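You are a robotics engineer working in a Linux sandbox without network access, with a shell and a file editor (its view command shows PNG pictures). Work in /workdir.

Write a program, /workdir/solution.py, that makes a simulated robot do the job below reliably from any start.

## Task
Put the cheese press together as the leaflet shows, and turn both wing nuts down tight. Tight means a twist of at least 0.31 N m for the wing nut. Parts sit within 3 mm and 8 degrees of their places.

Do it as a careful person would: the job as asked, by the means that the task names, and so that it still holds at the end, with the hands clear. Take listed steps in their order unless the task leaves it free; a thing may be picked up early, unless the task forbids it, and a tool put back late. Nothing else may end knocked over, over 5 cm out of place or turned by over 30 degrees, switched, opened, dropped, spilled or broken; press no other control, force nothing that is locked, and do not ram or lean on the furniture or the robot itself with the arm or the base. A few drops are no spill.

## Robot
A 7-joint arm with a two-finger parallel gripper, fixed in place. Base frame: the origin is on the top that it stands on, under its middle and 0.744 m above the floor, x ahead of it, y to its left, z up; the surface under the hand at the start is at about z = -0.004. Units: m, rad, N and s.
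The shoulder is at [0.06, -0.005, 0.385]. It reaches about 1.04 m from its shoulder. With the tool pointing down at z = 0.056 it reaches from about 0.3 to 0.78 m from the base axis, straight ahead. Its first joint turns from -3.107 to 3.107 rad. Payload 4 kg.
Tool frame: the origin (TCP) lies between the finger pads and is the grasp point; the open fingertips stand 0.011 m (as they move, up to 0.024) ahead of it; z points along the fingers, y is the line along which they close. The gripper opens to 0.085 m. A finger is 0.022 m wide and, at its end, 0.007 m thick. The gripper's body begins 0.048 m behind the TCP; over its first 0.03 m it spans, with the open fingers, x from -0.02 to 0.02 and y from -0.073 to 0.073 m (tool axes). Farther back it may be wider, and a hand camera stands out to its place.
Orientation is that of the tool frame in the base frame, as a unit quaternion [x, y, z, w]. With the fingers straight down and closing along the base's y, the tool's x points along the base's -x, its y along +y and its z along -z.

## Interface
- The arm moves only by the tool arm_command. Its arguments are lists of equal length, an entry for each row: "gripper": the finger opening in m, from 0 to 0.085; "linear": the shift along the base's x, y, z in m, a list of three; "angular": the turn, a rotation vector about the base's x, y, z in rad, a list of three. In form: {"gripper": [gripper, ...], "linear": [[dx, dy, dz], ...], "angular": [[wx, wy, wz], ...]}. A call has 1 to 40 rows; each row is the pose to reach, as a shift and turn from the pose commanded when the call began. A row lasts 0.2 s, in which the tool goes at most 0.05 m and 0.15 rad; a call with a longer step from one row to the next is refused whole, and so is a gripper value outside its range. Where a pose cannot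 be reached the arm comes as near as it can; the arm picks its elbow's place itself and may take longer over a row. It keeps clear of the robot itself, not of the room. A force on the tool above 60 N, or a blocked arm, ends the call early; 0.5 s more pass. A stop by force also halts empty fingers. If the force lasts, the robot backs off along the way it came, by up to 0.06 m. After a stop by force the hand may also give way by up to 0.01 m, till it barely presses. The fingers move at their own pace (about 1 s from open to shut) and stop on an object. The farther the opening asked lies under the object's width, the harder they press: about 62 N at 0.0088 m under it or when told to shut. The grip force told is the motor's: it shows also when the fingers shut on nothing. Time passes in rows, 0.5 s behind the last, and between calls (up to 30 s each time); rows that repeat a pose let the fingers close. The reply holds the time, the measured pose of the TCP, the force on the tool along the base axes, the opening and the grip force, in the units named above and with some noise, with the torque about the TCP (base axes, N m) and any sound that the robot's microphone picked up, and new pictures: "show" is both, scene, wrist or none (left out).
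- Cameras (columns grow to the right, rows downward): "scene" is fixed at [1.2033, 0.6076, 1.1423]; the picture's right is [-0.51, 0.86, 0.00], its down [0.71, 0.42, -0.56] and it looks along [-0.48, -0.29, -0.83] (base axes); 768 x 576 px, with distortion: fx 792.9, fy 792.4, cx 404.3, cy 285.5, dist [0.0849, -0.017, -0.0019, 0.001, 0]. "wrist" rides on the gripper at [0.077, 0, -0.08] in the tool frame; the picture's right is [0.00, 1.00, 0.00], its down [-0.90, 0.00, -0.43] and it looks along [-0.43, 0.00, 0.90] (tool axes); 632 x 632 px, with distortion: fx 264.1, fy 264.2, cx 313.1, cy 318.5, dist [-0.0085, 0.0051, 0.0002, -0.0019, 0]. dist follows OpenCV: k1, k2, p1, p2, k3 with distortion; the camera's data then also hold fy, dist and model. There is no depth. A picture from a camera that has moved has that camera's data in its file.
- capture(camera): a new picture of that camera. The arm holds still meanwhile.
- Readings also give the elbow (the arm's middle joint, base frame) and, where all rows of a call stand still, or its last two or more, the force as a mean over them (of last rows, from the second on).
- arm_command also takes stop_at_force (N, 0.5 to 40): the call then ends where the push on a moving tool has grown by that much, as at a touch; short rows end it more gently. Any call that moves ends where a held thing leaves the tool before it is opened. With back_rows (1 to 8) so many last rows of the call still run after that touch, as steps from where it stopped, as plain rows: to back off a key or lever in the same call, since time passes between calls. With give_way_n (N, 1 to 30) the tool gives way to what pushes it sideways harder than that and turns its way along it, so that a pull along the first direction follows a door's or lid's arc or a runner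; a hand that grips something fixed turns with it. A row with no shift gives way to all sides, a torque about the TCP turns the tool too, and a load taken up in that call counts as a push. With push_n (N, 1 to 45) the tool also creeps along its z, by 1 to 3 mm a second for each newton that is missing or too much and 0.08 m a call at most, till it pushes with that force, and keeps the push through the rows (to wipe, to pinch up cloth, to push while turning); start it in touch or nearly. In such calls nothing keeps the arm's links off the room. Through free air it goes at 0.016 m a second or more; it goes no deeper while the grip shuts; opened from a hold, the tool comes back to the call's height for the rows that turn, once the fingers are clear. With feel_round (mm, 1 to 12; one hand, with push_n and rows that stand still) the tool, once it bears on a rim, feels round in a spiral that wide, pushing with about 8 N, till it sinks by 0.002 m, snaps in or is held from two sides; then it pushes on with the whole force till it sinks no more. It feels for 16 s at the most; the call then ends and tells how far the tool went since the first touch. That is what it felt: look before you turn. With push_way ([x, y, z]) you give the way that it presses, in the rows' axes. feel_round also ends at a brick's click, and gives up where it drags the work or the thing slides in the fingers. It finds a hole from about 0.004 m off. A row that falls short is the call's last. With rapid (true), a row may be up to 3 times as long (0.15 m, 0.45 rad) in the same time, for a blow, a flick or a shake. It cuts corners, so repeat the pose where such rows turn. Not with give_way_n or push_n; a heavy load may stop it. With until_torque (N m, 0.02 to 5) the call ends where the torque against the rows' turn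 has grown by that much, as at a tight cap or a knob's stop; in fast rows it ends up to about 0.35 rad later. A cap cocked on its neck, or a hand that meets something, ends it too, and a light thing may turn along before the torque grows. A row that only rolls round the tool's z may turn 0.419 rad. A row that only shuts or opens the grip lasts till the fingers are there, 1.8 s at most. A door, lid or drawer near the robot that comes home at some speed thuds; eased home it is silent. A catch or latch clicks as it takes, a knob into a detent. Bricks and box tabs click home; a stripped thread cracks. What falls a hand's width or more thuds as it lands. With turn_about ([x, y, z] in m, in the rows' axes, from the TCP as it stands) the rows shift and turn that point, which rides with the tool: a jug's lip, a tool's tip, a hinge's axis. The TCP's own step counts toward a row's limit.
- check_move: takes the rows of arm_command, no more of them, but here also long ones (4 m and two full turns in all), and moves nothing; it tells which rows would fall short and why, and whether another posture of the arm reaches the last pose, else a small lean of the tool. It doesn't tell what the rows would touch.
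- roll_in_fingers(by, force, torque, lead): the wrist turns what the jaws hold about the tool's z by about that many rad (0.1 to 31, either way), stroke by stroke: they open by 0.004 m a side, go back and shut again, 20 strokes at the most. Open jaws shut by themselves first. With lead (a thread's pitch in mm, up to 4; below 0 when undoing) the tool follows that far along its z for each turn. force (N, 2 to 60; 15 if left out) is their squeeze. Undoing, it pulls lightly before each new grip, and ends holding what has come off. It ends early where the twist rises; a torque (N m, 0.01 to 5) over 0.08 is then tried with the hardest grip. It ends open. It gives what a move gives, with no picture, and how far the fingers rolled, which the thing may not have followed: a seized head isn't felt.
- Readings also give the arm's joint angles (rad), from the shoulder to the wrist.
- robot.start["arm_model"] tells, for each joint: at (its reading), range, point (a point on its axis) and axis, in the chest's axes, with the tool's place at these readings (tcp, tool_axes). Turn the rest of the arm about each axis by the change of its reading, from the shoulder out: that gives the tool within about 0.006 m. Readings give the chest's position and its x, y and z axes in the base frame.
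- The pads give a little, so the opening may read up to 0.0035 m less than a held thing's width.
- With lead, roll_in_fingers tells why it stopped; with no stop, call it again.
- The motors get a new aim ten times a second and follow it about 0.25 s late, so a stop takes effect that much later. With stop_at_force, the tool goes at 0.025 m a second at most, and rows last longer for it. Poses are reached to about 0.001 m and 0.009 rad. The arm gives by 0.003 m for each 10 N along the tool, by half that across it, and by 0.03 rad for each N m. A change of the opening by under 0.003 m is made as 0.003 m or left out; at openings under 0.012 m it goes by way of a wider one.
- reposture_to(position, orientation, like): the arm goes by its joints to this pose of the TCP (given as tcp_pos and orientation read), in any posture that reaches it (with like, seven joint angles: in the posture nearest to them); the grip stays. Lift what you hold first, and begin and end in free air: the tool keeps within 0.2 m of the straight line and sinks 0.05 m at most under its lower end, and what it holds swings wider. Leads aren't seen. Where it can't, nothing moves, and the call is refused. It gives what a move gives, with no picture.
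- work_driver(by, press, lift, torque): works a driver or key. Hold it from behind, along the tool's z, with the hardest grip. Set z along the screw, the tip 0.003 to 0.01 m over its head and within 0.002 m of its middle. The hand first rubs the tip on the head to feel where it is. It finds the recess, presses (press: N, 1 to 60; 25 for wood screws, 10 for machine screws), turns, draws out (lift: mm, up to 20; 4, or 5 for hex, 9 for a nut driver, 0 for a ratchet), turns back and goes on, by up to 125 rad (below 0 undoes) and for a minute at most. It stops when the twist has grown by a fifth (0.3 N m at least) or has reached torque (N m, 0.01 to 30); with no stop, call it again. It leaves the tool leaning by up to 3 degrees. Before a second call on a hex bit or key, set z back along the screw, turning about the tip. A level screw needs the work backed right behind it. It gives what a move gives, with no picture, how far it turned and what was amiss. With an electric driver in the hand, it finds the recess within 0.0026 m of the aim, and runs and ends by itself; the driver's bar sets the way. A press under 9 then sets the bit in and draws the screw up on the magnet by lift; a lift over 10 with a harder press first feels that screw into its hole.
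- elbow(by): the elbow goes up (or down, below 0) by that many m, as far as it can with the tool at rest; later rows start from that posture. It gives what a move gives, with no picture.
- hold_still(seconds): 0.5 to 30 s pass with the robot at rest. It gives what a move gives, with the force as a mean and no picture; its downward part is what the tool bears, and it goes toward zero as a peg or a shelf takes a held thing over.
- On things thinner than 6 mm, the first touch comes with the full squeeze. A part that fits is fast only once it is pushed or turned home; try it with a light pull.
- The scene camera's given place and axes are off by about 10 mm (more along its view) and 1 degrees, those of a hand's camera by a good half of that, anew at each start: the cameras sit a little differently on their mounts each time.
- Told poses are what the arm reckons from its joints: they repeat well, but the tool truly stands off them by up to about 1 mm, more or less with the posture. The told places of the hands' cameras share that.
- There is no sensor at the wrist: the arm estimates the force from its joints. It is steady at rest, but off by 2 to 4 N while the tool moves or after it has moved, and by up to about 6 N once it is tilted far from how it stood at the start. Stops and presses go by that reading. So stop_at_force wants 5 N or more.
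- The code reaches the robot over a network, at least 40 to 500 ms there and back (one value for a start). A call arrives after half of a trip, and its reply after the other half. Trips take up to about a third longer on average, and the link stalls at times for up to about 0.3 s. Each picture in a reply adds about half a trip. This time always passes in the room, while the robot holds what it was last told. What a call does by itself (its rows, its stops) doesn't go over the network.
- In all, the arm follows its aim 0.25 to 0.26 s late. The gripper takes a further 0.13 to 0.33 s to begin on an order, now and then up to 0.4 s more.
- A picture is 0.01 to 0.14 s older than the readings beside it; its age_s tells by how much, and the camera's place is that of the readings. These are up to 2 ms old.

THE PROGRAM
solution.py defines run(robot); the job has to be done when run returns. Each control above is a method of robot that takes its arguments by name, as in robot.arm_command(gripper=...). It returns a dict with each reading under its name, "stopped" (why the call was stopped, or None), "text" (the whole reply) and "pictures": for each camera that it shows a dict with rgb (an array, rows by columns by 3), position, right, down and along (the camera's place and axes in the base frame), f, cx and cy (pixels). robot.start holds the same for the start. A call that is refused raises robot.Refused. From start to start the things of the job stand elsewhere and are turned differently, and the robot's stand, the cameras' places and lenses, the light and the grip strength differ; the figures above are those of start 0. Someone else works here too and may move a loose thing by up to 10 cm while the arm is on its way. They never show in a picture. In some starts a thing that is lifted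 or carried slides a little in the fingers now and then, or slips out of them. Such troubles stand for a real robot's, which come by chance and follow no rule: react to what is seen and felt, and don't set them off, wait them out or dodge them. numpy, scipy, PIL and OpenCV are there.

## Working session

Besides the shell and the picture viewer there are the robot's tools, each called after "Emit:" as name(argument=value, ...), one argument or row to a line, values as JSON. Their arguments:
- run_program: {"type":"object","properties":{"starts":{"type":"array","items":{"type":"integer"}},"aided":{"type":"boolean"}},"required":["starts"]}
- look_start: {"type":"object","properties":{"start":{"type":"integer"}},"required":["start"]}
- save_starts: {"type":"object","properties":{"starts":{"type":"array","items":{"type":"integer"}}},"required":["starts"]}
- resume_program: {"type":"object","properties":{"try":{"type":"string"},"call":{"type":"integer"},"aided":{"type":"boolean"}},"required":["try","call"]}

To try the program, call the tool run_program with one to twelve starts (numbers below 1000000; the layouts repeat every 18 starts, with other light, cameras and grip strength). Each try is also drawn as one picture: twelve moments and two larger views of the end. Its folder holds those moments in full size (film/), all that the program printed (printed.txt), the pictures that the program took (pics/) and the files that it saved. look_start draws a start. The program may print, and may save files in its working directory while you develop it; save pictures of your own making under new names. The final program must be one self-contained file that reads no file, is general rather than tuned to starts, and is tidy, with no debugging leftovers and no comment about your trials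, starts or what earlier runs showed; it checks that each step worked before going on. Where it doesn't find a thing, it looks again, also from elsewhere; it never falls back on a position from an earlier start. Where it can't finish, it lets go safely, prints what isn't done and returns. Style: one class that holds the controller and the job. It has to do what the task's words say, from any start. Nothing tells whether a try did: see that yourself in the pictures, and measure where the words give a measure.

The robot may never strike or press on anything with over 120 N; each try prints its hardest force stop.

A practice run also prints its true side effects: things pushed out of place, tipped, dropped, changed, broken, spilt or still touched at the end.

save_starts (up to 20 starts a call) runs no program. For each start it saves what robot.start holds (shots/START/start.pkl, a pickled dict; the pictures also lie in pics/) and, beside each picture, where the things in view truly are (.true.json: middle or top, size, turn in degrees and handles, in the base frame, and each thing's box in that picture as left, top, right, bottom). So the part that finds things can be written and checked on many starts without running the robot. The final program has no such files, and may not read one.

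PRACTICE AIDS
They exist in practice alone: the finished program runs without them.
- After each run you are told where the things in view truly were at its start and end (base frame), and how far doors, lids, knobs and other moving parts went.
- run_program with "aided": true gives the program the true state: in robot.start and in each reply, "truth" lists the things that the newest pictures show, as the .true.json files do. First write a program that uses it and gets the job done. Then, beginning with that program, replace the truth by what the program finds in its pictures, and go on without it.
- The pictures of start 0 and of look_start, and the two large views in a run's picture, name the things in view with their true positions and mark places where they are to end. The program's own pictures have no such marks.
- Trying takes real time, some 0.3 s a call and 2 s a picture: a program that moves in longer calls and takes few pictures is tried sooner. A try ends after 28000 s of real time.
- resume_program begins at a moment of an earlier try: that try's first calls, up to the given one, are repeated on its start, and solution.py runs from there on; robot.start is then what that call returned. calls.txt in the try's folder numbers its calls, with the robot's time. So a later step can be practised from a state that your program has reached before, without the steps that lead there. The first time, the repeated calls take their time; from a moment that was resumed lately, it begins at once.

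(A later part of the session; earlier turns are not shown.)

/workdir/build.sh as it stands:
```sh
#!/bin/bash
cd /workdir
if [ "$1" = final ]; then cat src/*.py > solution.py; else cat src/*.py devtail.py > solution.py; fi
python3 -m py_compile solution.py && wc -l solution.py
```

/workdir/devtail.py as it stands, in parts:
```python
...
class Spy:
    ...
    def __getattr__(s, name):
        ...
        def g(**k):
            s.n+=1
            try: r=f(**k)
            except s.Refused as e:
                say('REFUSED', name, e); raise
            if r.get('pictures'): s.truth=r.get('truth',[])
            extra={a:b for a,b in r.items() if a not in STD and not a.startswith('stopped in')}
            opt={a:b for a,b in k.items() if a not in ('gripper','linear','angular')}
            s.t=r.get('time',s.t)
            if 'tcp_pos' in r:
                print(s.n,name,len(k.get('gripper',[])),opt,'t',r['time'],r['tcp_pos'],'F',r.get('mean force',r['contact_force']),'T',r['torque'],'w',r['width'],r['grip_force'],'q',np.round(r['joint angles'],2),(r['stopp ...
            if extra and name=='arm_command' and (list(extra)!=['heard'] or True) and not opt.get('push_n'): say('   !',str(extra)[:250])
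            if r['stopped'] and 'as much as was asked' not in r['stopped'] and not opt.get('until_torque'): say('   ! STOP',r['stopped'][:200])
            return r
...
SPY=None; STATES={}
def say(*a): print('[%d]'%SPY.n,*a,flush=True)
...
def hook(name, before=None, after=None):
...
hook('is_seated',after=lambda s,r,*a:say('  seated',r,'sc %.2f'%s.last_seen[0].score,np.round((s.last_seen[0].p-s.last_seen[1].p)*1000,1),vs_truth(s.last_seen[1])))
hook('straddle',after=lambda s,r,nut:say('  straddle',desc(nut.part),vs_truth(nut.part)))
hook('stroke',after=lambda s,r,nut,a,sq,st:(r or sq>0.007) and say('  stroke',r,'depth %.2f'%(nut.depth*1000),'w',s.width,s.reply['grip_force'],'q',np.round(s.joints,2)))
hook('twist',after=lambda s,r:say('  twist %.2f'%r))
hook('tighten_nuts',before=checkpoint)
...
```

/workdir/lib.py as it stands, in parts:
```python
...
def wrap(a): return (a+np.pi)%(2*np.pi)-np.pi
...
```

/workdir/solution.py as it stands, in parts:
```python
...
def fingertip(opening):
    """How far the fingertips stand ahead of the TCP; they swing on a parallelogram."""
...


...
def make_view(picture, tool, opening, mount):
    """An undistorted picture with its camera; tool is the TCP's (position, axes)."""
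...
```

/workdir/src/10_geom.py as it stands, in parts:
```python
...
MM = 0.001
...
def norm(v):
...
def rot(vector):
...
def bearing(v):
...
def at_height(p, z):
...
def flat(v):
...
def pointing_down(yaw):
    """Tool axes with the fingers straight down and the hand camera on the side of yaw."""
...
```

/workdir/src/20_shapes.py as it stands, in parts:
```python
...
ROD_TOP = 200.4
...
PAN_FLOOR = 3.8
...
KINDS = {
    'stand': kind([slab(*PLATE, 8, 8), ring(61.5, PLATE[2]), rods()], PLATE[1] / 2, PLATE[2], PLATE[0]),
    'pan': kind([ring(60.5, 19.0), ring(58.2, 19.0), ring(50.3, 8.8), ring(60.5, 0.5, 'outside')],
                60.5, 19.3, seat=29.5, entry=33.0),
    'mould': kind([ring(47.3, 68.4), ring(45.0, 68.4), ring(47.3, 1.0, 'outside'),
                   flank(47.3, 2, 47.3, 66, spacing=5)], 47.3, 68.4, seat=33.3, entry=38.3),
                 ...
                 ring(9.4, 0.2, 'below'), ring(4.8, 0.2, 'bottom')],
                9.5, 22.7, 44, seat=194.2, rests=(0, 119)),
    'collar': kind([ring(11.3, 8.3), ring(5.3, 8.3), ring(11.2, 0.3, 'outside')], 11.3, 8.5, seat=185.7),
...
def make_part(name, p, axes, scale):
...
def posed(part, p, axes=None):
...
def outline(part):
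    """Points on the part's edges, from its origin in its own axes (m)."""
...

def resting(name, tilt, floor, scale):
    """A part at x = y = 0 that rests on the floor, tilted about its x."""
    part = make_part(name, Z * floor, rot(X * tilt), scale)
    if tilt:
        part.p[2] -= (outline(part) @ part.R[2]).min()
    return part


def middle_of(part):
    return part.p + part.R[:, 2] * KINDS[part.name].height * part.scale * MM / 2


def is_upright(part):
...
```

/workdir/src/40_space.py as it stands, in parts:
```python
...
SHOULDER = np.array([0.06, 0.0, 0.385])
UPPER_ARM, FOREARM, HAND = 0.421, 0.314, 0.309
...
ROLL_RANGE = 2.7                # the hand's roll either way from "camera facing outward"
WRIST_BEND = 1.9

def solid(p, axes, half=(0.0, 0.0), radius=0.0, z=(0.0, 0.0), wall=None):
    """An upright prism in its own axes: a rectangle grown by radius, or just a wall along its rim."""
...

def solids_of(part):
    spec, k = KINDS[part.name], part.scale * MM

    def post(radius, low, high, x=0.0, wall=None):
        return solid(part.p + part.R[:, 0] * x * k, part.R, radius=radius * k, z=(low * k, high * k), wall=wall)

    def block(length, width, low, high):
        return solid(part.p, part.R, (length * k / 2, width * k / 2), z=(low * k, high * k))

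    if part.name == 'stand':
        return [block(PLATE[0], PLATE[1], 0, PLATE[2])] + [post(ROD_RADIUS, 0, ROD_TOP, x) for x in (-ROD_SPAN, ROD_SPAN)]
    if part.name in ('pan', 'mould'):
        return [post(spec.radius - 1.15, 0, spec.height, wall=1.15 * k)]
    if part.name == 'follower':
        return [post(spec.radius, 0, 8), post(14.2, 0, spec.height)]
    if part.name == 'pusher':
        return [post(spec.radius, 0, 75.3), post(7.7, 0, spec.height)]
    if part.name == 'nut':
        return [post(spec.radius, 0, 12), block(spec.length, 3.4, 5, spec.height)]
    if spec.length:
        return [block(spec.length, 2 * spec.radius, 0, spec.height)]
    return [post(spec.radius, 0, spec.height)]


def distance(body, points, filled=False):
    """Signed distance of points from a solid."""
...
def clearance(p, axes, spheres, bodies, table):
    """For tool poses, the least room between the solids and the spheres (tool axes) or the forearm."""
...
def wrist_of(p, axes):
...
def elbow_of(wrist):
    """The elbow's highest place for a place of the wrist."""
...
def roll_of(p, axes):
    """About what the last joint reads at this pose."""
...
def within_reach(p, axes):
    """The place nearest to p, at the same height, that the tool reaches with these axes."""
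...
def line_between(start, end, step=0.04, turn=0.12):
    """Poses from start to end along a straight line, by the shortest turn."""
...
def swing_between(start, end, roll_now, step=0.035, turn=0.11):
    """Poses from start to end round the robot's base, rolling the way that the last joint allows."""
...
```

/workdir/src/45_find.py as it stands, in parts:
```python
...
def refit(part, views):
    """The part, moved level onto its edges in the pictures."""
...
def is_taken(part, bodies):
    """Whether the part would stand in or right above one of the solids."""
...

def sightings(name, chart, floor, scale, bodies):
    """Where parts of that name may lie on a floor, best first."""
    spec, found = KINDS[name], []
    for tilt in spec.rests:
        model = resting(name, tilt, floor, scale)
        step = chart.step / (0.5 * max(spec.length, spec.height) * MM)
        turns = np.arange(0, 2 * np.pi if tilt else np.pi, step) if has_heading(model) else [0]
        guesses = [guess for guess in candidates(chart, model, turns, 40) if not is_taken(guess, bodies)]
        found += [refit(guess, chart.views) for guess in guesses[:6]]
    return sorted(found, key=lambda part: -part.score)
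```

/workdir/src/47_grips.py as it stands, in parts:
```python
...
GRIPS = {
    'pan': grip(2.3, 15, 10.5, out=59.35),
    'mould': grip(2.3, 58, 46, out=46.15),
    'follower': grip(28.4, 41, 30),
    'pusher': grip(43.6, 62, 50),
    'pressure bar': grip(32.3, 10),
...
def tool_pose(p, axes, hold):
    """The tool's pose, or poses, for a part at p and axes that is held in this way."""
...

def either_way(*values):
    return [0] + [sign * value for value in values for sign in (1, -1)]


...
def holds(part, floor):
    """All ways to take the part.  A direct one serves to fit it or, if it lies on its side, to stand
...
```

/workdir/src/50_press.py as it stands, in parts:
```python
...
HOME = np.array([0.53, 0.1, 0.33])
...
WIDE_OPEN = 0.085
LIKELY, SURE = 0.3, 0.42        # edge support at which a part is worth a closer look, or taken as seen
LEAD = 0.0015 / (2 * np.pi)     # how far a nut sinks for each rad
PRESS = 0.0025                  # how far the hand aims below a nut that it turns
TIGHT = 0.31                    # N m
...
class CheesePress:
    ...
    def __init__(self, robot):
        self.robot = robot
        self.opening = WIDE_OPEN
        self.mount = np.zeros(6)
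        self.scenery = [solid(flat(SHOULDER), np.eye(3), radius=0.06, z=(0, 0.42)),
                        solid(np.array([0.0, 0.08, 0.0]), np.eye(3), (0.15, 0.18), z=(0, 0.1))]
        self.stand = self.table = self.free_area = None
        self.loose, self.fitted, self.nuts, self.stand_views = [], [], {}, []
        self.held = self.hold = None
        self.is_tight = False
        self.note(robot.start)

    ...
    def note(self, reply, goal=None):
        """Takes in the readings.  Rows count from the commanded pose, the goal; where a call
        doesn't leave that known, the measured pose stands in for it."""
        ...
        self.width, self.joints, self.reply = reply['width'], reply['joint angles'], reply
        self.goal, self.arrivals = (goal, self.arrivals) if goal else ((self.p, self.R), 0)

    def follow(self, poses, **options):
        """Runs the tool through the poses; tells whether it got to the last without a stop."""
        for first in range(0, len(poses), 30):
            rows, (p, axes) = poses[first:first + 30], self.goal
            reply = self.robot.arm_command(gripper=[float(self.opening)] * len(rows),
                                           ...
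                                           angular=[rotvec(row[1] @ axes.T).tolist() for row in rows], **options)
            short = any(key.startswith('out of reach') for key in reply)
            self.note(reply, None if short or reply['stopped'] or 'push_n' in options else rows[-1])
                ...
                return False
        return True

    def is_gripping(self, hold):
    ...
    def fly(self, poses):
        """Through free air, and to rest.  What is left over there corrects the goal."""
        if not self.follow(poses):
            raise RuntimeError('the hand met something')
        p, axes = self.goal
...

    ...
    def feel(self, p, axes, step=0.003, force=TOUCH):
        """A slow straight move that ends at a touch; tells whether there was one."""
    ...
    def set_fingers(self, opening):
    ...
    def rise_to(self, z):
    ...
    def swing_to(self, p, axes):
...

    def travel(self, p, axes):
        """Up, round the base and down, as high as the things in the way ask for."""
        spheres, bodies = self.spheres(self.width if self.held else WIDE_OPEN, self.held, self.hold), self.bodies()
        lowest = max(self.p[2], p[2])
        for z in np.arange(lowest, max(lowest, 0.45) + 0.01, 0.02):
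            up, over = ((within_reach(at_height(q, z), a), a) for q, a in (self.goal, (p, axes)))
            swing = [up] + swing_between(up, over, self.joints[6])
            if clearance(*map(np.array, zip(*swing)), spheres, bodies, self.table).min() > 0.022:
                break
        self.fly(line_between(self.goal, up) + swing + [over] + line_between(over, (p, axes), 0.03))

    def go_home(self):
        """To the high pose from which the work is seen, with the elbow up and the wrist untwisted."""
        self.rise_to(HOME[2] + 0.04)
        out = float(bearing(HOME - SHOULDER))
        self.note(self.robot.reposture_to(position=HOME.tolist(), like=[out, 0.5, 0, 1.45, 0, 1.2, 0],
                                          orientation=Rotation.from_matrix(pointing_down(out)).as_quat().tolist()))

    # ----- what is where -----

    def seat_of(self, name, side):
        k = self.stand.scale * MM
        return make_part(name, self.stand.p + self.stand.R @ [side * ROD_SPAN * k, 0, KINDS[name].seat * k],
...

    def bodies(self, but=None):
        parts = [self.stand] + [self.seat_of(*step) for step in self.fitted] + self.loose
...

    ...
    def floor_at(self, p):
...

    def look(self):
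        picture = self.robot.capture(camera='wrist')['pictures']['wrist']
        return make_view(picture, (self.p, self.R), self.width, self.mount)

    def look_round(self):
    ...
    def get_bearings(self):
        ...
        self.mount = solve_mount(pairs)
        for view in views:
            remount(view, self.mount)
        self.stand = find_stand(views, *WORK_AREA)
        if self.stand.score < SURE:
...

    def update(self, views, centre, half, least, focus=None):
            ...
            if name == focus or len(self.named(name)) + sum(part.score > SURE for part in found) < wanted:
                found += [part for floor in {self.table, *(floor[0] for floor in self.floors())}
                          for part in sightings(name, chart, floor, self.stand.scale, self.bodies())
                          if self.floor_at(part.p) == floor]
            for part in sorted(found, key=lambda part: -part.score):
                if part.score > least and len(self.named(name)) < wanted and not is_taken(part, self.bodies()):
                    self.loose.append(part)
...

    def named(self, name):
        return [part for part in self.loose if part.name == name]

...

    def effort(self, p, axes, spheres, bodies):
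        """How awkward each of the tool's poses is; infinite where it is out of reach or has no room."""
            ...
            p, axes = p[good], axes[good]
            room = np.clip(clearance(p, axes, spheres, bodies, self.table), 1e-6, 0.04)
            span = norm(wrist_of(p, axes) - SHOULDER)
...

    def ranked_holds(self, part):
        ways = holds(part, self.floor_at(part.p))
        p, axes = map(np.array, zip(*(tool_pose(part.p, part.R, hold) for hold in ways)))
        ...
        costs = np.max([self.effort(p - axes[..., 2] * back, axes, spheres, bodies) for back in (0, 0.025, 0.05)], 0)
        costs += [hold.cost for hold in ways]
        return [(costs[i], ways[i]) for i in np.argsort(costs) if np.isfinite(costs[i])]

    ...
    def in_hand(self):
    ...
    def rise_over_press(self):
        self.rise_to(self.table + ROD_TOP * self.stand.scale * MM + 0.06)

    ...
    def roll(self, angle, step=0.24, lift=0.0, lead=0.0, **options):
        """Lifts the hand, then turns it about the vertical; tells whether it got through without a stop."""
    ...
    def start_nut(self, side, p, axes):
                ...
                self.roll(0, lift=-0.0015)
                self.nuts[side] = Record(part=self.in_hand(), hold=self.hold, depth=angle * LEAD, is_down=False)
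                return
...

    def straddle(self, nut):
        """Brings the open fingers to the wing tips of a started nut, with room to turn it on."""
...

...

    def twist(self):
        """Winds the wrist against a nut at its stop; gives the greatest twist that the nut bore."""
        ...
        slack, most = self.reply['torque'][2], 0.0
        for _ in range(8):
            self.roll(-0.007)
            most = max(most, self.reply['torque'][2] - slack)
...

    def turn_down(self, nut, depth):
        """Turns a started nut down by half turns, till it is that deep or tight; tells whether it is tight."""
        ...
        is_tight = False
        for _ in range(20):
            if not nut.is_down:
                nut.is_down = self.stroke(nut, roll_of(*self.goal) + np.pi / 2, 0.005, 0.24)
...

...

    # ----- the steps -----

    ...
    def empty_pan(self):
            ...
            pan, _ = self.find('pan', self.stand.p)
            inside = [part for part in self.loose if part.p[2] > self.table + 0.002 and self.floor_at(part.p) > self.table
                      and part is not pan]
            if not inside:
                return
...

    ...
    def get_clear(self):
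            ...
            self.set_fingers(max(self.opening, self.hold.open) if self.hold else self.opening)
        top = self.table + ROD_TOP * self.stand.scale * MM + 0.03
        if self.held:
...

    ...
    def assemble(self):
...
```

```bash
cd /workdir && cat > ed.py <<'EOF'
class Ed:
    def __init__(s,f): s.f='/workdir/'+f; s.s=open(s.f).read()
    def rep(s,a,b):
        assert s.s.count(a)==1,(s.s.count(a),a)
        s.s=s.s.replace(a,b)
    def span(s,a,b,new):
        i=s.s.index(a); j=s.s.index(b,i+1); s.s=s.s[:i]+new+s.s[j:]
    def __enter__(s): return s
    def __exit__(s,t,*a):
        if t is None: open(s.f,'w').write(s.s)
EOF
python3 - <<'EOF'
from ed import Ed
with Ed('src/20_shapes.py') as e:
    e.rep("rests=(0, 119)","rests=(0, 96.7, 119)")
with Ed('src/47_grips.py') as e:
    e.rep('''def either_way(''','''def turning_holds(scale):
    """Two holds for a nut on its rod.  A light one on the wing tips, which slips off at the nut's stop,
    and one on the hub, in which the fingers' edges push the wings round."""
    wings, hub = GRIPS['nut'].width * scale * MM, 17.7 * scale * MM
    return [Record(width=width, open=wings + 0.01, shut=width - squeeze,
                   p=Z * (0.005 + fingertip(width)), R=pointing_down(yaw))
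            for width, squeeze, yaw in ((wings, 0.005, np.pi / 2), (hub, 0.01, -0.45))]


def either_way(''')
with Ed('src/50_press.py') as e:
    e.span("                self.nuts[side] = Record(","                return\n",'''                depth, part = 0.001 + angle * LEAD, self.in_hand()
                self.nuts[side] = Record(part=posed(part, at_height(part.p, self.rod_top() - depth)), depth=depth)
''')
    e.span("    def straddle(","    def twist(",'''    def straddle(self, nut, hold):
        """Brings the open fingers round a started nut, with room to turn it on."""
        if norm(flat(self.p - nut.part.p)) > 0.005:
            self.rise_over_press()
            self.opening = hold.open
            p, axes = self.stroke_start(nut, hold)
            self.travel(p + Z * 0.04, axes)
        view = self.look()
        upright = [posed(nut.part, nut.part.p, rot(Z * turn)) for turn in np.arange(0, np.pi, 0.15)]
        seen = max((refit(guess, [view]) for guess in upright), key=lambda part: part.score)
        if seen.score < LIKELY:
            raise RuntimeError('the nut is not seen on its rod')
        nut.part = seen
        p, axes = self.stroke_start(nut, hold)
        self.swing_to(at_height(p, max(p[2], self.p[2])), axes)
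        if self.feel(p, axes, step=0.005) and self.p[2] > p[2] + 0.003:
            raise RuntimeError('the fingers met something beside the nut')

    @staticmethod
    def stroke_start(nut, hold):
        poses = [tool_pose(nut.part.p, rot(Z * (bearing(nut.part.R[:, 0]) + turn)), hold) for turn in (0, np.pi)]
        return min(poses, key=lambda pose: abs(roll_of(*pose) - 0.6))

    def stroke(self, nut, hold, angle, step):
        """Grips the nut and turns it down, pressing so that the stand stays; tells whether it came to a stop."""
        self.set_fingers(hold.shut)
        if not self.is_gripping(hold):
            raise RuntimeError('the fingers missed the nut')
        yaw = bearing(self.R[:, 0])
        is_free = self.roll(-angle, step, lift=-PRESS, lead=LEAD, until_torque=0.4)
        turned = wrap(yaw - bearing(self.R[:, 0]) - angle / 2) + angle / 2
        nut.depth += turned * LEAD
        nut.part = posed(nut.part, nut.part.p - Z * turned * LEAD, rot(-Z * turned) @ nut.part.R)
        return not (is_free and self.is_gripping(hold))

''')
    e.rep("        for _ in range(8):\n            self.roll(-0.007)","        for _ in range(20):\n            self.roll(-0.007)")
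    e.span("    def turn_down(","    # ----- the steps",'''    def run_down(self, nut, depth):
        """Turns a started nut down by half turns, till it is that deep or comes to a stop."""
        hold, _ = turning_holds(self.stand.scale)
        self.straddle(nut, hold)
        while nut.depth < depth:
            p, axes = self.stroke_start(nut, hold)
            self.roll(roll_of(p, axes) - roll_of(*self.goal), lift=p[2] - self.goal[0][2])
            stopped = self.stroke(nut, hold, roll_of(p, axes) + np.pi / 2, 0.24)
            self.set_fingers(hold.open)
            if stopped:
                return

    def tighten(self, nut):
        """Turns the nut on till it bears well over the twist that is asked for."""
        _, hold = turning_holds(self.stand.scale)
        for _ in range(5):
            self.straddle(nut, hold)
            is_tight = self.stroke(nut, hold, 0.8, 0.015) and self.twist() > 1.5 * TIGHT
            self.set_fingers(hold.open)
            if is_tight:
                return
            self.run_down(nut, nut.depth + 0.002)
        raise RuntimeError("a nut doesn't come tight")

    def tighten_nuts(self):
        """Turns the nuts down in turn, so that the top bar stays level, till one is still tight after the other."""
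        first, second = self.nuts[-1], self.nuts[1]
        way = self.rod_top() - self.seat_of('nut', 1).p[2]
        self.run_down(first, way)
        for nut in (second, first):
            self.run_down(nut, way + 0.004)
            self.tighten(nut)
        for nut in (second, first) * 2:
            depth = nut.depth
            self.tighten(nut)
            if nut.depth - depth < 0.6 * LEAD:
                self.rise_over_press()
                return
        raise RuntimeError("the nuts don't stay tight")

''')
    e.rep("        self.is_tight = False\n","")
    e.rep("        self.rise_to(self.table + ROD_TOP * self.stand.scale * MM + 0.06)","        self.rise_to(self.rod_top() + 0.06)")
    e.rep("top = self.table + ROD_TOP * self.stand.scale * MM + 0.03","top = self.rod_top() + 0.03")
    e.span("    def bodies(","    def look(",'''    def rod_top(self):
        return self.table + ROD_TOP * self.stand.scale * MM

    def fitted_bodies(self):
        return [body for step in self.fitted for body in solids_of(self.seat_of(*step))]

    def bodies(self, but=None, floor=-np.inf):
        """The solids that stand above a floor, but for those of one part."""
        plate, *rods = solids_of(self.stand)
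        loose = [body for part in self.loose if part is not but for body in solids_of(part)]
        return self.scenery + [plate] * bool(floor < top_of(plate)) + rods + self.fitted_bodies() + loose

    def floors(self):
        """What parts may lie on besides the table: the stand's plate and the bottom of the loose pan."""
        k = self.stand.scale * MM
        return solids_of(self.stand)[:1] + [solid(pan.p, pan.R, radius=45 * k, z=(0, PAN_FLOOR * k))
                                            for pan in self.named('pan')]

    def floor_of(self, part):
        floors = self.floors()[:1 if part.name == 'pan' else None]
        return max([top_of(body) for body in floors if distance(body, at_height(middle_of(part), body.p[2] + MM)) < 0]
                   + [self.table])

''')
    e.rep('''        return make_view(picture, (self.p, self.R), self.width, self.mount)
''','''        view = make_view(picture, (self.p, self.R), self.width, self.mount)
        view.screens = [body for step in self.fitted if step[0] != 'nut' for body in solids_of(self.seat_of(*step))]
        return view
''')
    e.rep('''        for view in views:
            view.screens = [body for step in self.fitted for body in solids_of(self.seat_of(*step))]
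''','')
    e.rep('''                found += [part for floor in {self.table, *(floor[0] for floor in self.floors())}
                          for part in sightings(name, chart, floor, self.stand.scale, self.bodies())
                          if self.floor_at(part.p) == floor]
''','''                found += [part for floor in {self.table, *map(top_of, self.floors())}
                          for part in sightings(name, chart, floor, self.stand.scale, self.has_room)]
''')
    e.rep("and not is_taken(part, self.bodies()):","and self.has_room(part):")
    e.rep('''    def named(self, name):''','''    def has_room(self, part):
        """Whether the part could lie there: on a floor, and not in anything else."""
        floor = self.floor_of(part)
        return abs(bottom_of(part) - floor) < 0.002 and not is_taken(part, self.bodies(floor=floor))

    def named(self, name):''')
    e.rep("def effort(self, p, axes, spheres, bodies):","def effort(self, p, axes, spheres, bodies, floor=None):")
    e.rep("clearance(p, axes, spheres, bodies, self.table), 1e-6","clearance(p, axes, spheres, bodies, floor or self.table), 1e-6")
    e.span("        ways = holds(part, self.floor_at","        costs += [hold.cost",'''        floor = self.floor_of(part)
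        ways = holds(part, floor)
        p, axes = map(np.array, zip(*(tool_pose(part.p, part.R, hold) for hold in ways)))
        spheres, bodies = self.spheres(ways[0].open), self.bodies(part, floor)
        costs = np.max([self.effort(p - axes[..., 2] * back, axes, spheres, bodies, floor)
                        for back in (0, 0.025, 0.05)], 0)
''')
    e.span("            inside = [part for part in self.loose if part.p[2]","            if not inside",'''            inside = [part for part in self.loose if norm(flat(part.p - pan.p)) < 0.05 and part is not pan]
''')
    e.span('''        lowest = max(self.p[2], p[2])''','''        for z in np.arange(lowest''','''        leaning = max(self.R[2, 2], axes[2, 2])
        lowest = max(self.p[2], p[2], SHOULDER[2] - 0.03 + HAND * leaning)
''')
    e.rep('''        self.fly(line_between(self.goal, up) + swing + [over] + line_between(over, (p, axes), 0.03))
''','''        way = line_between(self.goal, up) + swing + [over]
        if leaning > -np.cos(0.4):
            self.fly(way)
            self.raise_elbow()
            way = []
        self.fly(way + line_between(over, (p, axes), 0.03))

    def raise_elbow(self):
        """Leaning the hand swings the elbow down and aside, where it could meet things."""
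        lack = elbow_of(wrist_of(self.p, self.R))[2] - self.reply['elbow'][2]
        if lack > 0.02:
            self.note(self.robot.elbow(by=float(lack)))
''')
with Ed('src/45_find.py') as e:
    e.rep("def sightings(name, chart, floor, scale, bodies):","def sightings(name, chart, floor, scale, has_room):")
    e.rep("if not is_taken(guess, bodies)]","if has_room(guess)]")
with Ed('src/40_space.py') as e:
    e.rep('''def solids_of(part):''','''def top_of(body):
    return body.p[2] + body.z[1]


def solids_of(part):''')
with Ed('src/20_shapes.py') as e:
    e.span("def resting(","def middle_of",'''def bottom_of(part):
    return part.p[2] + (0 if is_upright(part) else (outline(part) @ part.R[2]).min())


def resting(name, tilt, floor, scale):
    """A part at x = y = 0 that rests on the floor, tilted about its x."""
    part = make_part(name, Z * floor, rot(X * tilt), scale)
    if tilt:
        part.p[2] -= (outline(part) @ part.R[2]).min()
    return part


''')
with Ed('devtail.py') as e:
    e.rep("not a.startswith('stopped in')}","not a.startswith(('stopped in','hardest press','stops so far'))}")
    e.rep("hook('straddle',after=lambda s,r,nut:","hook('straddle',after=lambda s,r,nut,h:")
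    e.rep("lambda s,r,nut,a,sq,st:(r or sq>0.007)","lambda s,r,nut,h,a,st:(r or st<0.1)")
    e.rep("hook('twist'","hook('raise_elbow',before=lambda s:say('  elbow',s.reply['elbow'],np.round(s.joints,2)),after=lambda s,r:say('     ->',s.reply['elbow'],np.round(s.joints,2)))\nhook('twist'")
EOF
grep -n "floor_at" src/*.py; cat > devopts.py <<'EOF'
RESUME=('024_start1',376)
def main(job):
    job.nuts[1].depth+=0.001
    job.assemble()
EOF
./build.sh
```

```text
1568 solution.py
```

Emit:
resume_program(
  try="024_start1",
  call=376,
  aided=true,
)

```text
start 1: the program ran to its end; ended at 842 s after 43 calls; force stops 0; side effects: none; picture: runs/025_start1/film.png
truly, at the start (base frame, m): cheese press stand middle [0.397, 0.08, 0.1], turned -180.0 degrees; whey pan middle [0.597, 0.125, 0.005], turned -180.0 degrees; cheese mould middle [0.597, -0.015, 0.03], turned 0.0 degrees; follower disc middle [0.717, 0.006, 0.021], turned -180.0 degrees; pusher block middle [0.713, 0.098, 0.039], turned -92.0 degrees; pressure bar middle [0.831, 0.056, 0.004], turned -90.0 degrees; top bar middle [0.772, -0.116, 0.0], turned 6.0 degrees; coil spring middle [0.5, -0.025, 0.014], turned -170.0 degrees; thrust collar middle [0.767, 0.076, -0.001], turned 90.0 degrees; coil spring middle [0.765, -0.058, 0.014], turned -90.0 degrees; thrust collar middle [0.597, 0.125, 0.003], turned 90.0 degrees; wing nut middle [0.688, -0.054, 0.007], turned 0.0 degrees; wing nut middle [0.757, 0.165, 0.002], turned 167.0 degrees; cheese press leaflet middle [0.399, -0.219, 0.122], turned -174.0 degrees
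truly, at the end (base frame, m): cheese press stand middle [0.397, 0.079, 0.1], turned -180.0 degrees; whey pan middle [0.397, 0.079, 0.035], turned -164.0 degrees; cheese mould middle [0.397, 0.078, 0.065], turned 31.0 degrees; follower disc middle [0.397, 0.079, 0.059], turned 166.0 degrees; pusher block middle [0.397, 0.079, 0.086], turned -62.0 degrees; pressure bar middle [0.397, 0.079, 0.13], turned -180.0 degrees; top bar middle [0.397, 0.079, 0.183], turned 0.0 degrees; coil spring middle [0.491, 0.08, 0.159], turned -64.0 degrees; thrust collar middle [0.304, 0.08, 0.192], turned 91.0 degrees; coil spring middle [0.303, 0.08, 0.157], turned -20.0 degrees; thrust collar middle [0.492, 0.079, 0.193], turned 99.0 degrees; wing nut middle [0.491, 0.08, 0.214], turned -170.0 degrees; wing nut middle [0.6, 0.196, 0.007], turned 0.0 degrees
6 -0.18  1.33]
[382]      -> [0.3691, -0.1079, 0.6492] [-0.32  0.9  -0.2   1.93  1.15 -0.84 -0.25]
[391]   held w 45.9 (46.1) hold [ 0.  18.  20.9] q [-0.22  1.36 -0.17  1.66  0.98 -0.93 -0.01]
[391]   set down nut [600.  197.1   9.4] yaw 0 tilt 14 sc 0.00
[393]   elbow [0.2978, 0.3291, 0.4981] [ 0.97  1.29  1.13  0.8   2.76 -1.66 -1.84]
[394]      -> [0.2991, 0.3259, 0.5012] [ 0.96  1.28  1.1   0.79  2.79 -1.66 -1.85]
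[400]    ! {'out of reach, approached as far as the arm can': 'row 24 (row 24: joint 7 at its end (1 is at the shoulder); short by 0.002 m and 0.087 rad)'}
Trouble: the arm fell short
[400] RECOVER t 817.9
[403]    ! {'out of reach, approached as far as the arm can': 'row 2 (row 2: joint 6, 7 at its end (1 is at the shoulder); short by 0.023 m and 0.0 rad)'}
Trouble: the arm fell short
[403] RECOVER t 825.2
[405]    ! {'out of reach, approached as far as the arm can': 'row 2 (row 2: joint 6, 7 at its end (1 is at the shoulder); short by 0.023 m and 0.0 rad)'}
Trouble: the arm fell short
[405] RECOVER t 827.4
[407]    ! {'out of reach, approached as far as the arm can': 'row 1 (row 1: joint 6, 7 at its end (1 is at the shoulder); short by 0.01 m and 0.0 rad)'}
Trouble: the arm fell short
[407] RECOVER t 829.5
[409]    ! {'out of reach, approached as far as the arm can': 'row 2 (row 2: joint 6, 7 at its end (1 is at the shoulder); short by 0.02 m and 0.017 rad)'}
Trouble: the arm fell short
[409] RECOVER t 831.6
[411]    ! {'out of reach, approached as far as the arm can': 'row 1 (row 1: joint 6, 7 at its end (1 is at the shoulder); short by 0.01 m and 0.0 rad)'}
Trouble: the arm fell short
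[411] RECOVER t 833.7
[413]    ! {'out of reach, approached as far as the arm can': 'row 1 (row 1: joint 6, 7 at its end (1 is at the shoulder); short by 0.013 m and 0.0 rad)'}
Trouble: the arm fell short
[413] RECOVER t 835.6
[415]    ! {'out of reach, approached as far as the arm can': 'row 1 (row 1: joint 6, 7 at its end (1 is at the shoulder); short by 0.01 m and 0.0 rad)'}
Trouble: the arm fell short
[415] RECOVER t 837.6
[417]    ! {'out of reach, approached as far as the arm can': 'row 1 (row 1: joint 6, 7 at its end (1 is at the shoulder); short by 0.007 m and 0.0 rad)'}
Trouble: the arm fell short
[417] RECOVER t 839.6
[419]    ! {'out of reach, approached as far as the arm can': 'row 1 (row 1: joint 6, 7 at its end (1 is at the shoulder); short by 0.012 m and 0.0 rad)'}
Trouble: the arm fell short
Not done: [('nut', -1)]
[419] end t 841.6 real 63
```

```bash
cd /workdir && head -22 runs/025_start1/dev_calls.txt | cut -c1-190; head -5 runs/025_start1/printed.txt | cut -c1-200; cat kin.py; python3 - <<'EOF'
import pickle
s=pickle.load(open('/workdir/shots/1/start.pkl','rb'))
for j in s['arm_model']['joints'] if 'joints' in s['arm_model'] else s['arm_model'].items(): print(j)
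EOF
```

```text
377 arm_command 5 {} t 761.4 [0.7035, 0.1639, 0.1225] F [0.3, 0.72, -0.22] T [-0.09, -0.18, -0.08] w 0.0853 0.0 q [ 0.23  1.03 -0.03  1.12  0.03  0.86  0.78]  
379 arm_command 21 {} t 766.6 [0.7038, 0.1643, 0.1223] F [1.32, -0.5, 0.11] T [0.05, 0.17, -0.25] w 0.0853 0.0 q [ 0.4   1.04  0.34  1.12 -0.37  0.9  -0.58]  
381 arm_command 27 {} t 775.7 [0.6749, 0.1236, 0.225] F [-1.0, -2.7, -1.3] T [0.14, -0.52, 0.05] w 0.0564 0.2 q [-0.85  1.33 -1.15  1.91  0.06 -0.18  1.33]  
382 elbow 0 {'by': 0.16112826216463055} t 780.4 [0.6744, 0.1239, 0.2246] F [-0.2, -2.8, -2.4] T [0.31, -0.55, -0.03] w 0.0564 0.1 q [-0.32  0.9  -0.2   1.93  1.15 -0.84 -0.25]  
383 arm_command 7 {} t 782.4 [0.6748, 0.1232, 0.0357] F [-0.3, -2.2, -1.4] T [0.16, -0.41, 0.03] w 0.0564 0.0 q [-0.29  1.35 -0.15  1.74  1.04 -0.99  0.04]  
385 arm_command 1 {} t 783.8 [0.6876, 0.1369, 0.0282] F [-0.2, -2.2, -0.7] T [0.0, -0.26, 0.23] w 0.0564 0.2 q [-0.26  1.38 -0.16  1.7   1.02 -0.96  0.02]  
386 arm_command 10 {'stop_at_force': 7} t 786.5 [0.7061, 0.1563, 0.0154] F [-0.5, -4.0, -1.5] T [0.19, -0.42, 0.28] w 0.0564 0.0 q [-0.22  1.41 -0.18  1.63  0.98 -0.93  0.01]  
387 arm_command 4 {'stop_at_force': 7} t 788.0 [0.7062, 0.1556, 0.013] F [-2.1, -4.6, 3.6] T [0.23, -0.18, 0.25] w 0.0564 1.5 q [-0.22  1.42 -0.18  1.62  0.99 -0.94  0.01]  
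388 arm_command 1 {} t 788.9 [0.7064, 0.1557, 0.0147] F [-0.2, -3.6, -1.8] T [0.23, -0.4, 0.21] w 0.0564 0.0 q [-0.22  1.41 -0.18  1.62  0.98 -0.93  0.01]  
389 arm_command 2 {} t 790.8 [0.7063, 0.1557, 0.0148] F [-0.33, -3.7, -1.59] T [0.24, -0.41, 0.21] w 0.0459 78.8 q [-0.22  1.41 -0.18  1.63  0.98 -0.93  0.01]  
391 arm_command 3 {} t 792.4 [0.7064, 0.156, 0.0351] F [-0.1, -4.0, -2.7] T [0.27, -0.56, 0.17] w 0.0459 78.6 q [-0.22  1.36 -0.17  1.66  0.98 -0.93 -0.01]  
392 arm_command 30 {} t 799.1 [0.5998, 0.212, 0.2248] F [0.4, 0.5, -0.5] T [-0.26, -0.17, -0.16] w 0.0459 78.7 q [ 0.97  1.29  1.13  0.8   2.76 -1.66 -1.84]  
393 arm_command 1 {} t 800.0 [0.5998, 0.2122, 0.225] F [0.37, 0.64, -0.44] T [-0.27, -0.18, -0.15] w 0.0459 79.5 q [ 0.97  1.29  1.13  0.8   2.76 -1.66 -1.84]  
394 elbow 0 {'by': 0.06571351788888591} t 801.7 [0.5998, 0.2121, 0.2248] F [0.2, 0.4, -0.4] T [-0.29, -0.19, -0.13] w 0.0459 78.9 q [ 0.96  1.28  1.1   0.79  2.79 -1.66 -1.85]  {'out of reac
395 arm_command 6 {} t 803.6 [0.6006, 0.2125, 0.0522] F [0.1, -0.9, 0.2] T [-0.04, 0.04, -0.13] w 0.0459 78.8 q [ 0.96  1.55  1.12  0.78  2.6  -1.49 -1.95]  
396 arm_command 21 {'stop_at_force': 7} t 808.2 [0.6004, 0.2132, 0.0214] F [-0.1, -1.2, 0.5] T [-0.2, -0.2, 0.0] w 0.0459 79.1 q [ 0.94  1.61  1.11  0.72  2.58 -1.48 -1.98] stopped in row 19
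397 arm_command 2 {} t 809.9 [0.5995, 0.2128, 0.0213] F [0.03, -0.77, -0.21] T [-0.18, -0.04, -0.14] w 0.0564 0.0 q [ 0.94  1.6   1.11  0.73  2.58 -1.48 -1.98]  
398 arm_command 3 {} t 811.2 [0.5989, 0.2128, 0.0812] F [0.9, 0.2, 0.2] T [-0.24, -0.11, 0.04] w 0.0568 0.2 q [ 0.97  1.51  1.14  0.8   2.6  -1.51 -1.91]  
399 arm_command 2 {} t 812.2 [0.5995, 0.2123, 0.0812] F [0.7, 0.23, 0.5] T [-0.12, -0.08, 0.08] w 0.0568 0.0 q [ 0.97  1.51  1.14  0.8   2.6  -1.52 -1.91]  
400 arm_command 29 {} t 817.9 [0.5996, 0.2012, 0.1291] F [1.0, 1.1, 0.7] T [-0.32, 0.08, -0.07] w 0.0853 0.1 q [ 0.82  1.62  1.9   0.99  1.57 -1.98 -3.06]  {'out of reach, approached as far 
401 arm_command 2 {} t 819.0 [0.5996, 0.2012, 0.1293] F [1.05, 1.19, 0.77] T [-0.28, 0.09, -0.07] w 0.0853 0.1 q [ 0.83  1.62  1.9   0.99  1.57 -1.97 -3.06]  
402 arm_command 22 {'stop_at_force': 12} t 824.1 [0.5993, 0.2006, 0.2357] F [1.5, -0.7, 0.6] T [-0.06, 0.03, -0.23] w 0.0853 0.1 q [ 0.8   1.43  1.88  0.9   1.72 -2.06 -3.06]  
[376] ===== ('nut', -1) t 0
[380] found nut [718.  167.6   3.4] yaw -45 tilt 119 sc 0.57 (err [-1.  -0.4  1.4] yaw -45 tilt 119)
[380]   pick direct True lean 65 skew -0 yaw 45 p [ 0.  18.4 20.5]
[381]   elbow [0.3211, -0.3131, 0.4912] [-0.85  1.33 -1.15  1.91  0.06 -0.18  1.33]
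[382]      -> [0.3691, -0.1079, 0.6492] [-0.32  0.9  -0.2   1.93  1.15 -0.84 -0.25]
import numpy as np
from scipy.spatial.transform import Rotation as Rot
class Kin:
    def __init__(s,start):
        m=start['arm_model']; s.q0=np.array(m['at']); s.lim=np.array(m['range'])
        A=np.array(start['chest axes']).T; c=np.array(start['chest position'])
        s.pt=np.array(m['point'])@A.T+c; s.ax=np.array(m['axis'])@A.T; s.ax/=np.linalg.norm(s.ax,axis=1)[:,None]
        s.tcp=A@np.array(m['tcp'])+c; s.R0=Rot.from_matrix(A@np.array(m['tool_axes']).T).as_matrix()
    def fk(s,q):
        R=np.eye(3); t=np.zeros(3); P=[];W=[]
        for p,a,d in zip(s.pt,s.ax,q-s.q0):
            P.append(R@p+t); W.append(R@a)
            E=Rot.from_rotvec(a*d).as_matrix(); t=t+R@(p-E@p); R=R@E
        return R@s.tcp+t,R@s.R0,np.array(P),np.array(W)
    def ik(s,p,R,q):
        q=np.array(q,float)
        for i in range(100):
            t,Q,P,W=s.fk(q)
            e=np.r_[p-t,0.3*Rot.from_matrix(R@Q.T).as_rotvec(),-0.3*q[2]]
            if np.abs(e).max()<1e-5: break
            J=np.vstack([np.cross(W,t-P).T,0.3*W.T,0.3*np.eye(7)[2]])
            dq=np.linalg.solve(J.T@J+1e-4*np.eye(7),J.T@e); q+=dq*min(1,0.3/np.abs(dq).max())
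        return q,np.abs(e).max()
('at', [0.29322, 0.65066, 0.78732, 1.62089, -0.50859, 1.08751, -2.50804])
('range', [[-3.05433, 3.05433], [-2.19911, 2.19911], [-3.05433, 3.05433], [0.03491, 2.53073], [-3.05433, 3.05433], [-2.04204, 2.04204], [-3.05433, 3.05433]])
('point', [[0.06, 0.0, -0.1283], [0.0616, -0.0051, 0.0], [0.1854, 0.0256, 0.1674], [0.3095, 0.0678, 0.3321], [0.4602, -0.0361, 0.232], [0.5357, -0.0915, 0.1826], [0.5356, -0.0909, 0.0151]])
('axis', [[0.0, 0.0, 1.0], [-0.2891, 0.9573, 0.0], [-0.5799, -0.1751, -0.7956], [0.3356, 0.8385, -0.4292], [-0.7123, 0.5241, 0.4668], [0.5933, 0.805, 0.0017], [0.001, -0.0029, 1.0]])
('slides', [False, False, False, False, False, False, False])
('tcp', [0.5355, -0.0905, -0.1269])
('tool_axes', [[-1.0, 0.0017, 0.001], [0.0017, 1.0, 0.0029], [-0.001, 0.0029, -1.0]])
```

```bash
cd /workdir && python3 - <<'EOF'
from ed import Ed
with Ed('src/40_space.py') as e:
    e.rep("WRIST_BEND = 1.9","WRIST_BEND = 1.8")
with Ed('src/50_press.py') as e:
    e.rep('''        self.goal, self.arrivals = (goal, self.arrivals) if goal else ((self.p, self.R), 0)
''','''        self.goal, self.arrivals = (goal, self.arrivals) if goal else ((self.p, self.R), 0)
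        if self.held and not self.is_gripping(self.hold):
            name, self.held = self.held.name, None
            raise RuntimeError(f'the {name} slipped out of the fingers')
''')
    e.span("            short = any(","        return True",'''            stopped = reply['stopped'] or any(key.startswith('out of reach') for key in reply)
            self.note(reply, None if stopped else rows[-1])
            if stopped:
                return False
''')
    e.rep("raise RuntimeError('the hand met something')","raise RuntimeError(\"the hand didn't get to its place\")")
    e.span("    def travel(","    def raise_elbow(",'''    def travel(self, p, axes):
        """Up, round the base and down: above any loose part, wherever it is, and clear of all else."""
        if self.joints[5] < 0.3 or abs(self.joints[4]) > 1.5:
            self.go_home()
        spheres, bodies = self.spheres(self.width if self.held else WIDE_OPEN, self.held, self.hold), self.bodies()
        hang = max((spheres[:, 3] - spheres[:, :3] @ a[2]).max() for a in (self.R, axes))
        tallest = max([KINDS[part.name].height for part in self.loose] + [0]) * self.stand.scale * MM
        leaning = max(self.R[2, 2], axes[2, 2])
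        lowest = max(self.table + tallest + hang + 0.01, SHOULDER[2] - 0.03 + HAND * leaning)
        for z in np.arange(lowest, 0.46, 0.02):
            up, over = ((within_reach(at_height(q, max(z, q[2])), a), a) for q, a in (self.goal, (p, axes)))
            swing = [up] + swing_between(up, over, self.joints[6])
            if clearance(*map(np.array, zip(*swing)), spheres, bodies, self.table).min() > 0.022:
                break
        way = line_between(self.goal, up) + swing + [over]
        if leaning > -np.cos(0.4):
            self.fly(way)
            self.raise_elbow()
            way = []
        self.fly(way + line_between(over, (p, axes), 0.03))

''')
    e.rep('''        self.rise_to(HOME[2] + 0.04)
''','''        self.follow(line_between(self.goal, (within_reach(at_height(self.p, HOME[2] + 0.04), self.R), self.R)))
''')
EOF
cat > devopts.py <<'EOF'
RESUME=('024_start1',376)
def main(job):
    rng=np.random.default_rng(1)
    job.opening=0.055
    for i in range(400):
        big=i%2==0
        p=np.array([rng.uniform(0.3,0.8),rng.uniform(-0.1,0.5),0.04]); axes=pointing_down(rng.uniform(-3.2,3.2))@rot(Y*(1.13 if big else -0.7))
        c=job.effort(p[None],axes[None],job.spheres(0.055),job.bodies())[0]
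        if c>(1.6 if big else 1.3): continue
        say('POSE',big,np.round(p,2),'roll %.2f cost %.2f'%(roll_of(p,axes),c))
        try:
            job.travel(p,axes); say('   q',np.round(job.joints,2))
            job.travel(at_height(p,0.13),pointing_down(bearing(p)+0.8*np.sign(job.joints[6]))); say('   back',np.round(job.joints,2))
        except Exception as e:
            say('   FAIL',e); job.go_home()
        if SPY.n>376+130: break
EOF
./build.sh
```

```text
1570 solution.py
```

Emit:
resume_program(
  try="024_start1",
  call=376,
  aided=true,
)

```text
start 1: the program ran to its end; ended at 1181 s after 131 calls; force stops 0; side effects: none; picture: runs/026_start1/film.png
truly, at the start (base frame, m): cheese press stand middle [0.397, 0.08, 0.1], turned -180.0 degrees; whey pan middle [0.597, 0.125, 0.005], turned -180.0 degrees; cheese mould middle [0.597, -0.015, 0.03], turned 0.0 degrees; follower disc middle [0.717, 0.006, 0.021], turned -180.0 degrees; pusher block middle [0.713, 0.098, 0.039], turned -92.0 degrees; pressure bar middle [0.831, 0.056, 0.004], turned -90.0 degrees; top bar middle [0.772, -0.116, 0.0], turned 6.0 degrees; coil spring middle [0.5, -0.025, 0.014], turned -170.0 degrees; thrust collar middle [0.767, 0.076, -0.001], turned 90.0 degrees; coil spring middle [0.765, -0.058, 0.014], turned -90.0 degrees; thrust collar middle [0.597, 0.125, 0.003], turned 90.0 degrees; wing nut middle [0.688, -0.054, 0.007], turned 0.0 degrees; wing nut middle [0.757, 0.165, 0.002], turned 167.0 degrees; cheese press leaflet middle [0.399, -0.219, 0.122], turned -174.0 degrees
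truly, at the end (base frame, m): cheese press stand middle [0.397, 0.079, 0.1], turned -180.0 degrees; whey pan middle [0.397, 0.079, 0.035], turned -164.0 degrees; cheese mould middle [0.397, 0.078, 0.065], turned 31.0 degrees; follower disc middle [0.397, 0.079, 0.059], turned 166.0 degrees; pusher block middle [0.397, 0.079, 0.086], turned -62.0 degrees; pressure bar middle [0.397, 0.079, 0.13], turned -180.0 degrees; top bar middle [0.397, 0.079, 0.183], turned 0.0 degrees; coil spring middle [0.491, 0.08, 0.159], turned -64.0 degrees; thrust collar middle [0.304, 0.08, 0.192], turned 91.0 degrees; coil spring middle [0.303, 0.08, 0.157], turned -20.0 degrees; thrust collar middle [0.492, 0.079, 0.193], turned 99.0 degrees; wing nut middle [0.491, 0.08, 0.214], turned -170.0 degrees; wing nut middle [0.719, 0.168, 0.002], turned -45.0 degrees; cheese press leaflet middle [0.399, -0.219, 0.122], turned -174.0 degrees
78]    back [ 0.26  0.87  0.28  1.5  -0.3   0.81 -0.58]
[478] POSE False [0.7  0.37 0.04] roll 1.88 cost 1.26
[480]   elbow [0.345, 0.274, 0.528] [0.78 1.22 0.   0.92 0.85 0.95 1.38]
[480]      -> [0.345, 0.274, 0.528] [0.78 1.22 0.   0.92 0.85 0.95 1.38]
[482]    q [0.79 1.36 0.03 0.87 0.87 0.88 1.31]
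[483]   elbow [0.4251, 0.1881, 0.476] [ 0.49  1.36 -0.23  0.34  0.23  1.45  0.72]
[483]      -> [0.4251, 0.1881, 0.476] [ 0.49  1.36 -0.23  0.34  0.23  1.45  0.72]
[484]    ! {'out of reach, approached as far as the arm can': 'row 1 (row 1: joint 4 at its end (1 is at the shoulder); short by 0.009 m and 0.0 rad)'}
[484]    FAIL the hand didn't get to its place
[486] POSE False [0.37 0.49 0.04] roll 1.75 cost 1.13
[488]   elbow [0.1591, 0.3329, 0.622] [ 1.3   0.97 -0.09  1.62  1.2   0.84  0.78]
[488]      -> [0.1591, 0.3329, 0.622] [ 1.3   0.97 -0.09  1.62  1.2   0.84  0.78]
[489]    q [ 1.32  1.13 -0.04  1.58  1.28  0.76  0.64]
[490]   elbow [0.299, 0.247, 0.6271] [ 0.82  0.96 -0.36  1.32  0.37  0.92  0.47]
[490]      -> [0.299, 0.247, 0.6271] [ 0.82  0.96 -0.36  1.32  0.37  0.92  0.47]
[491]    back [ 0.82  0.96 -0.36  1.32  0.37  0.92  0.46]
[491] POSE False [0.62 0.13 0.04] roll 0.68 cost 0.84
[492]   elbow [0.4379, 0.1717, 0.453] [ 0.44  1.41 -0.02  0.48  0.45  1.81  0.66]
[492]      -> [0.4379, 0.1717, 0.453] [ 0.44  1.41 -0.02  0.48  0.45  1.81  0.66]
[494]    q [ 0.44  1.55 -0.01  0.41  0.44  1.75  0.63]
[495]   elbow [0.3951, 0.027, 0.639] [ 0.1   0.93 -0.24  1.36  0.25  0.88  0.61]
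[495]      -> [0.3951, 0.027, 0.639] [ 0.1   0.93 -0.24  1.36  0.25  0.88  0.61]
[496]    back [ 0.1   0.93 -0.24  1.36  0.25  0.88  0.61]
[496] POSE False [0.44 0.47 0.04] roll 1.74 cost 1.12
[497]   elbow [0.1979, 0.3278, 0.6097] [ 1.19  1.01 -0.04  1.51  1.1   0.84  0.88]
[497]      -> [0.1979, 0.3278, 0.6097] [ 1.19  1.01 -0.04  1.51  1.1   0.84  0.88]
[498]    q [1.22 1.16 0.   1.48 1.17 0.76 0.76]
[499]   elbow [0.324, 0.234, 0.6142] [ 0.74  1.   -0.3   1.21  0.31  0.97  0.53]
[499]      -> [0.324, 0.234, 0.6142] [ 0.74  1.   -0.3   1.21  0.31  0.97  0.53]
[500]    back [ 0.74  1.   -0.3   1.2   0.3   0.99  0.54]
[500] POSE True [0.64 0.16 0.04] roll -1.27 cost 1.34
[502]   elbow [0.139, 0.3941, 0.509] [ 1.4   1.26  1.14  1.85  0.43  0.19 -1.88]
[503]      -> [0.2849, 0.2451, 0.6419] [ 0.84  0.91  0.17  1.83  1.61  0.93 -2.7 ]
[504]    q [ 0.84  1.34  0.16  1.65  1.71  0.95 -2.99]
[507]    back [ 0.36  0.97  0.17  1.23 -0.17  0.96 -0.71]
[507] end t 1180.7 real 245
```

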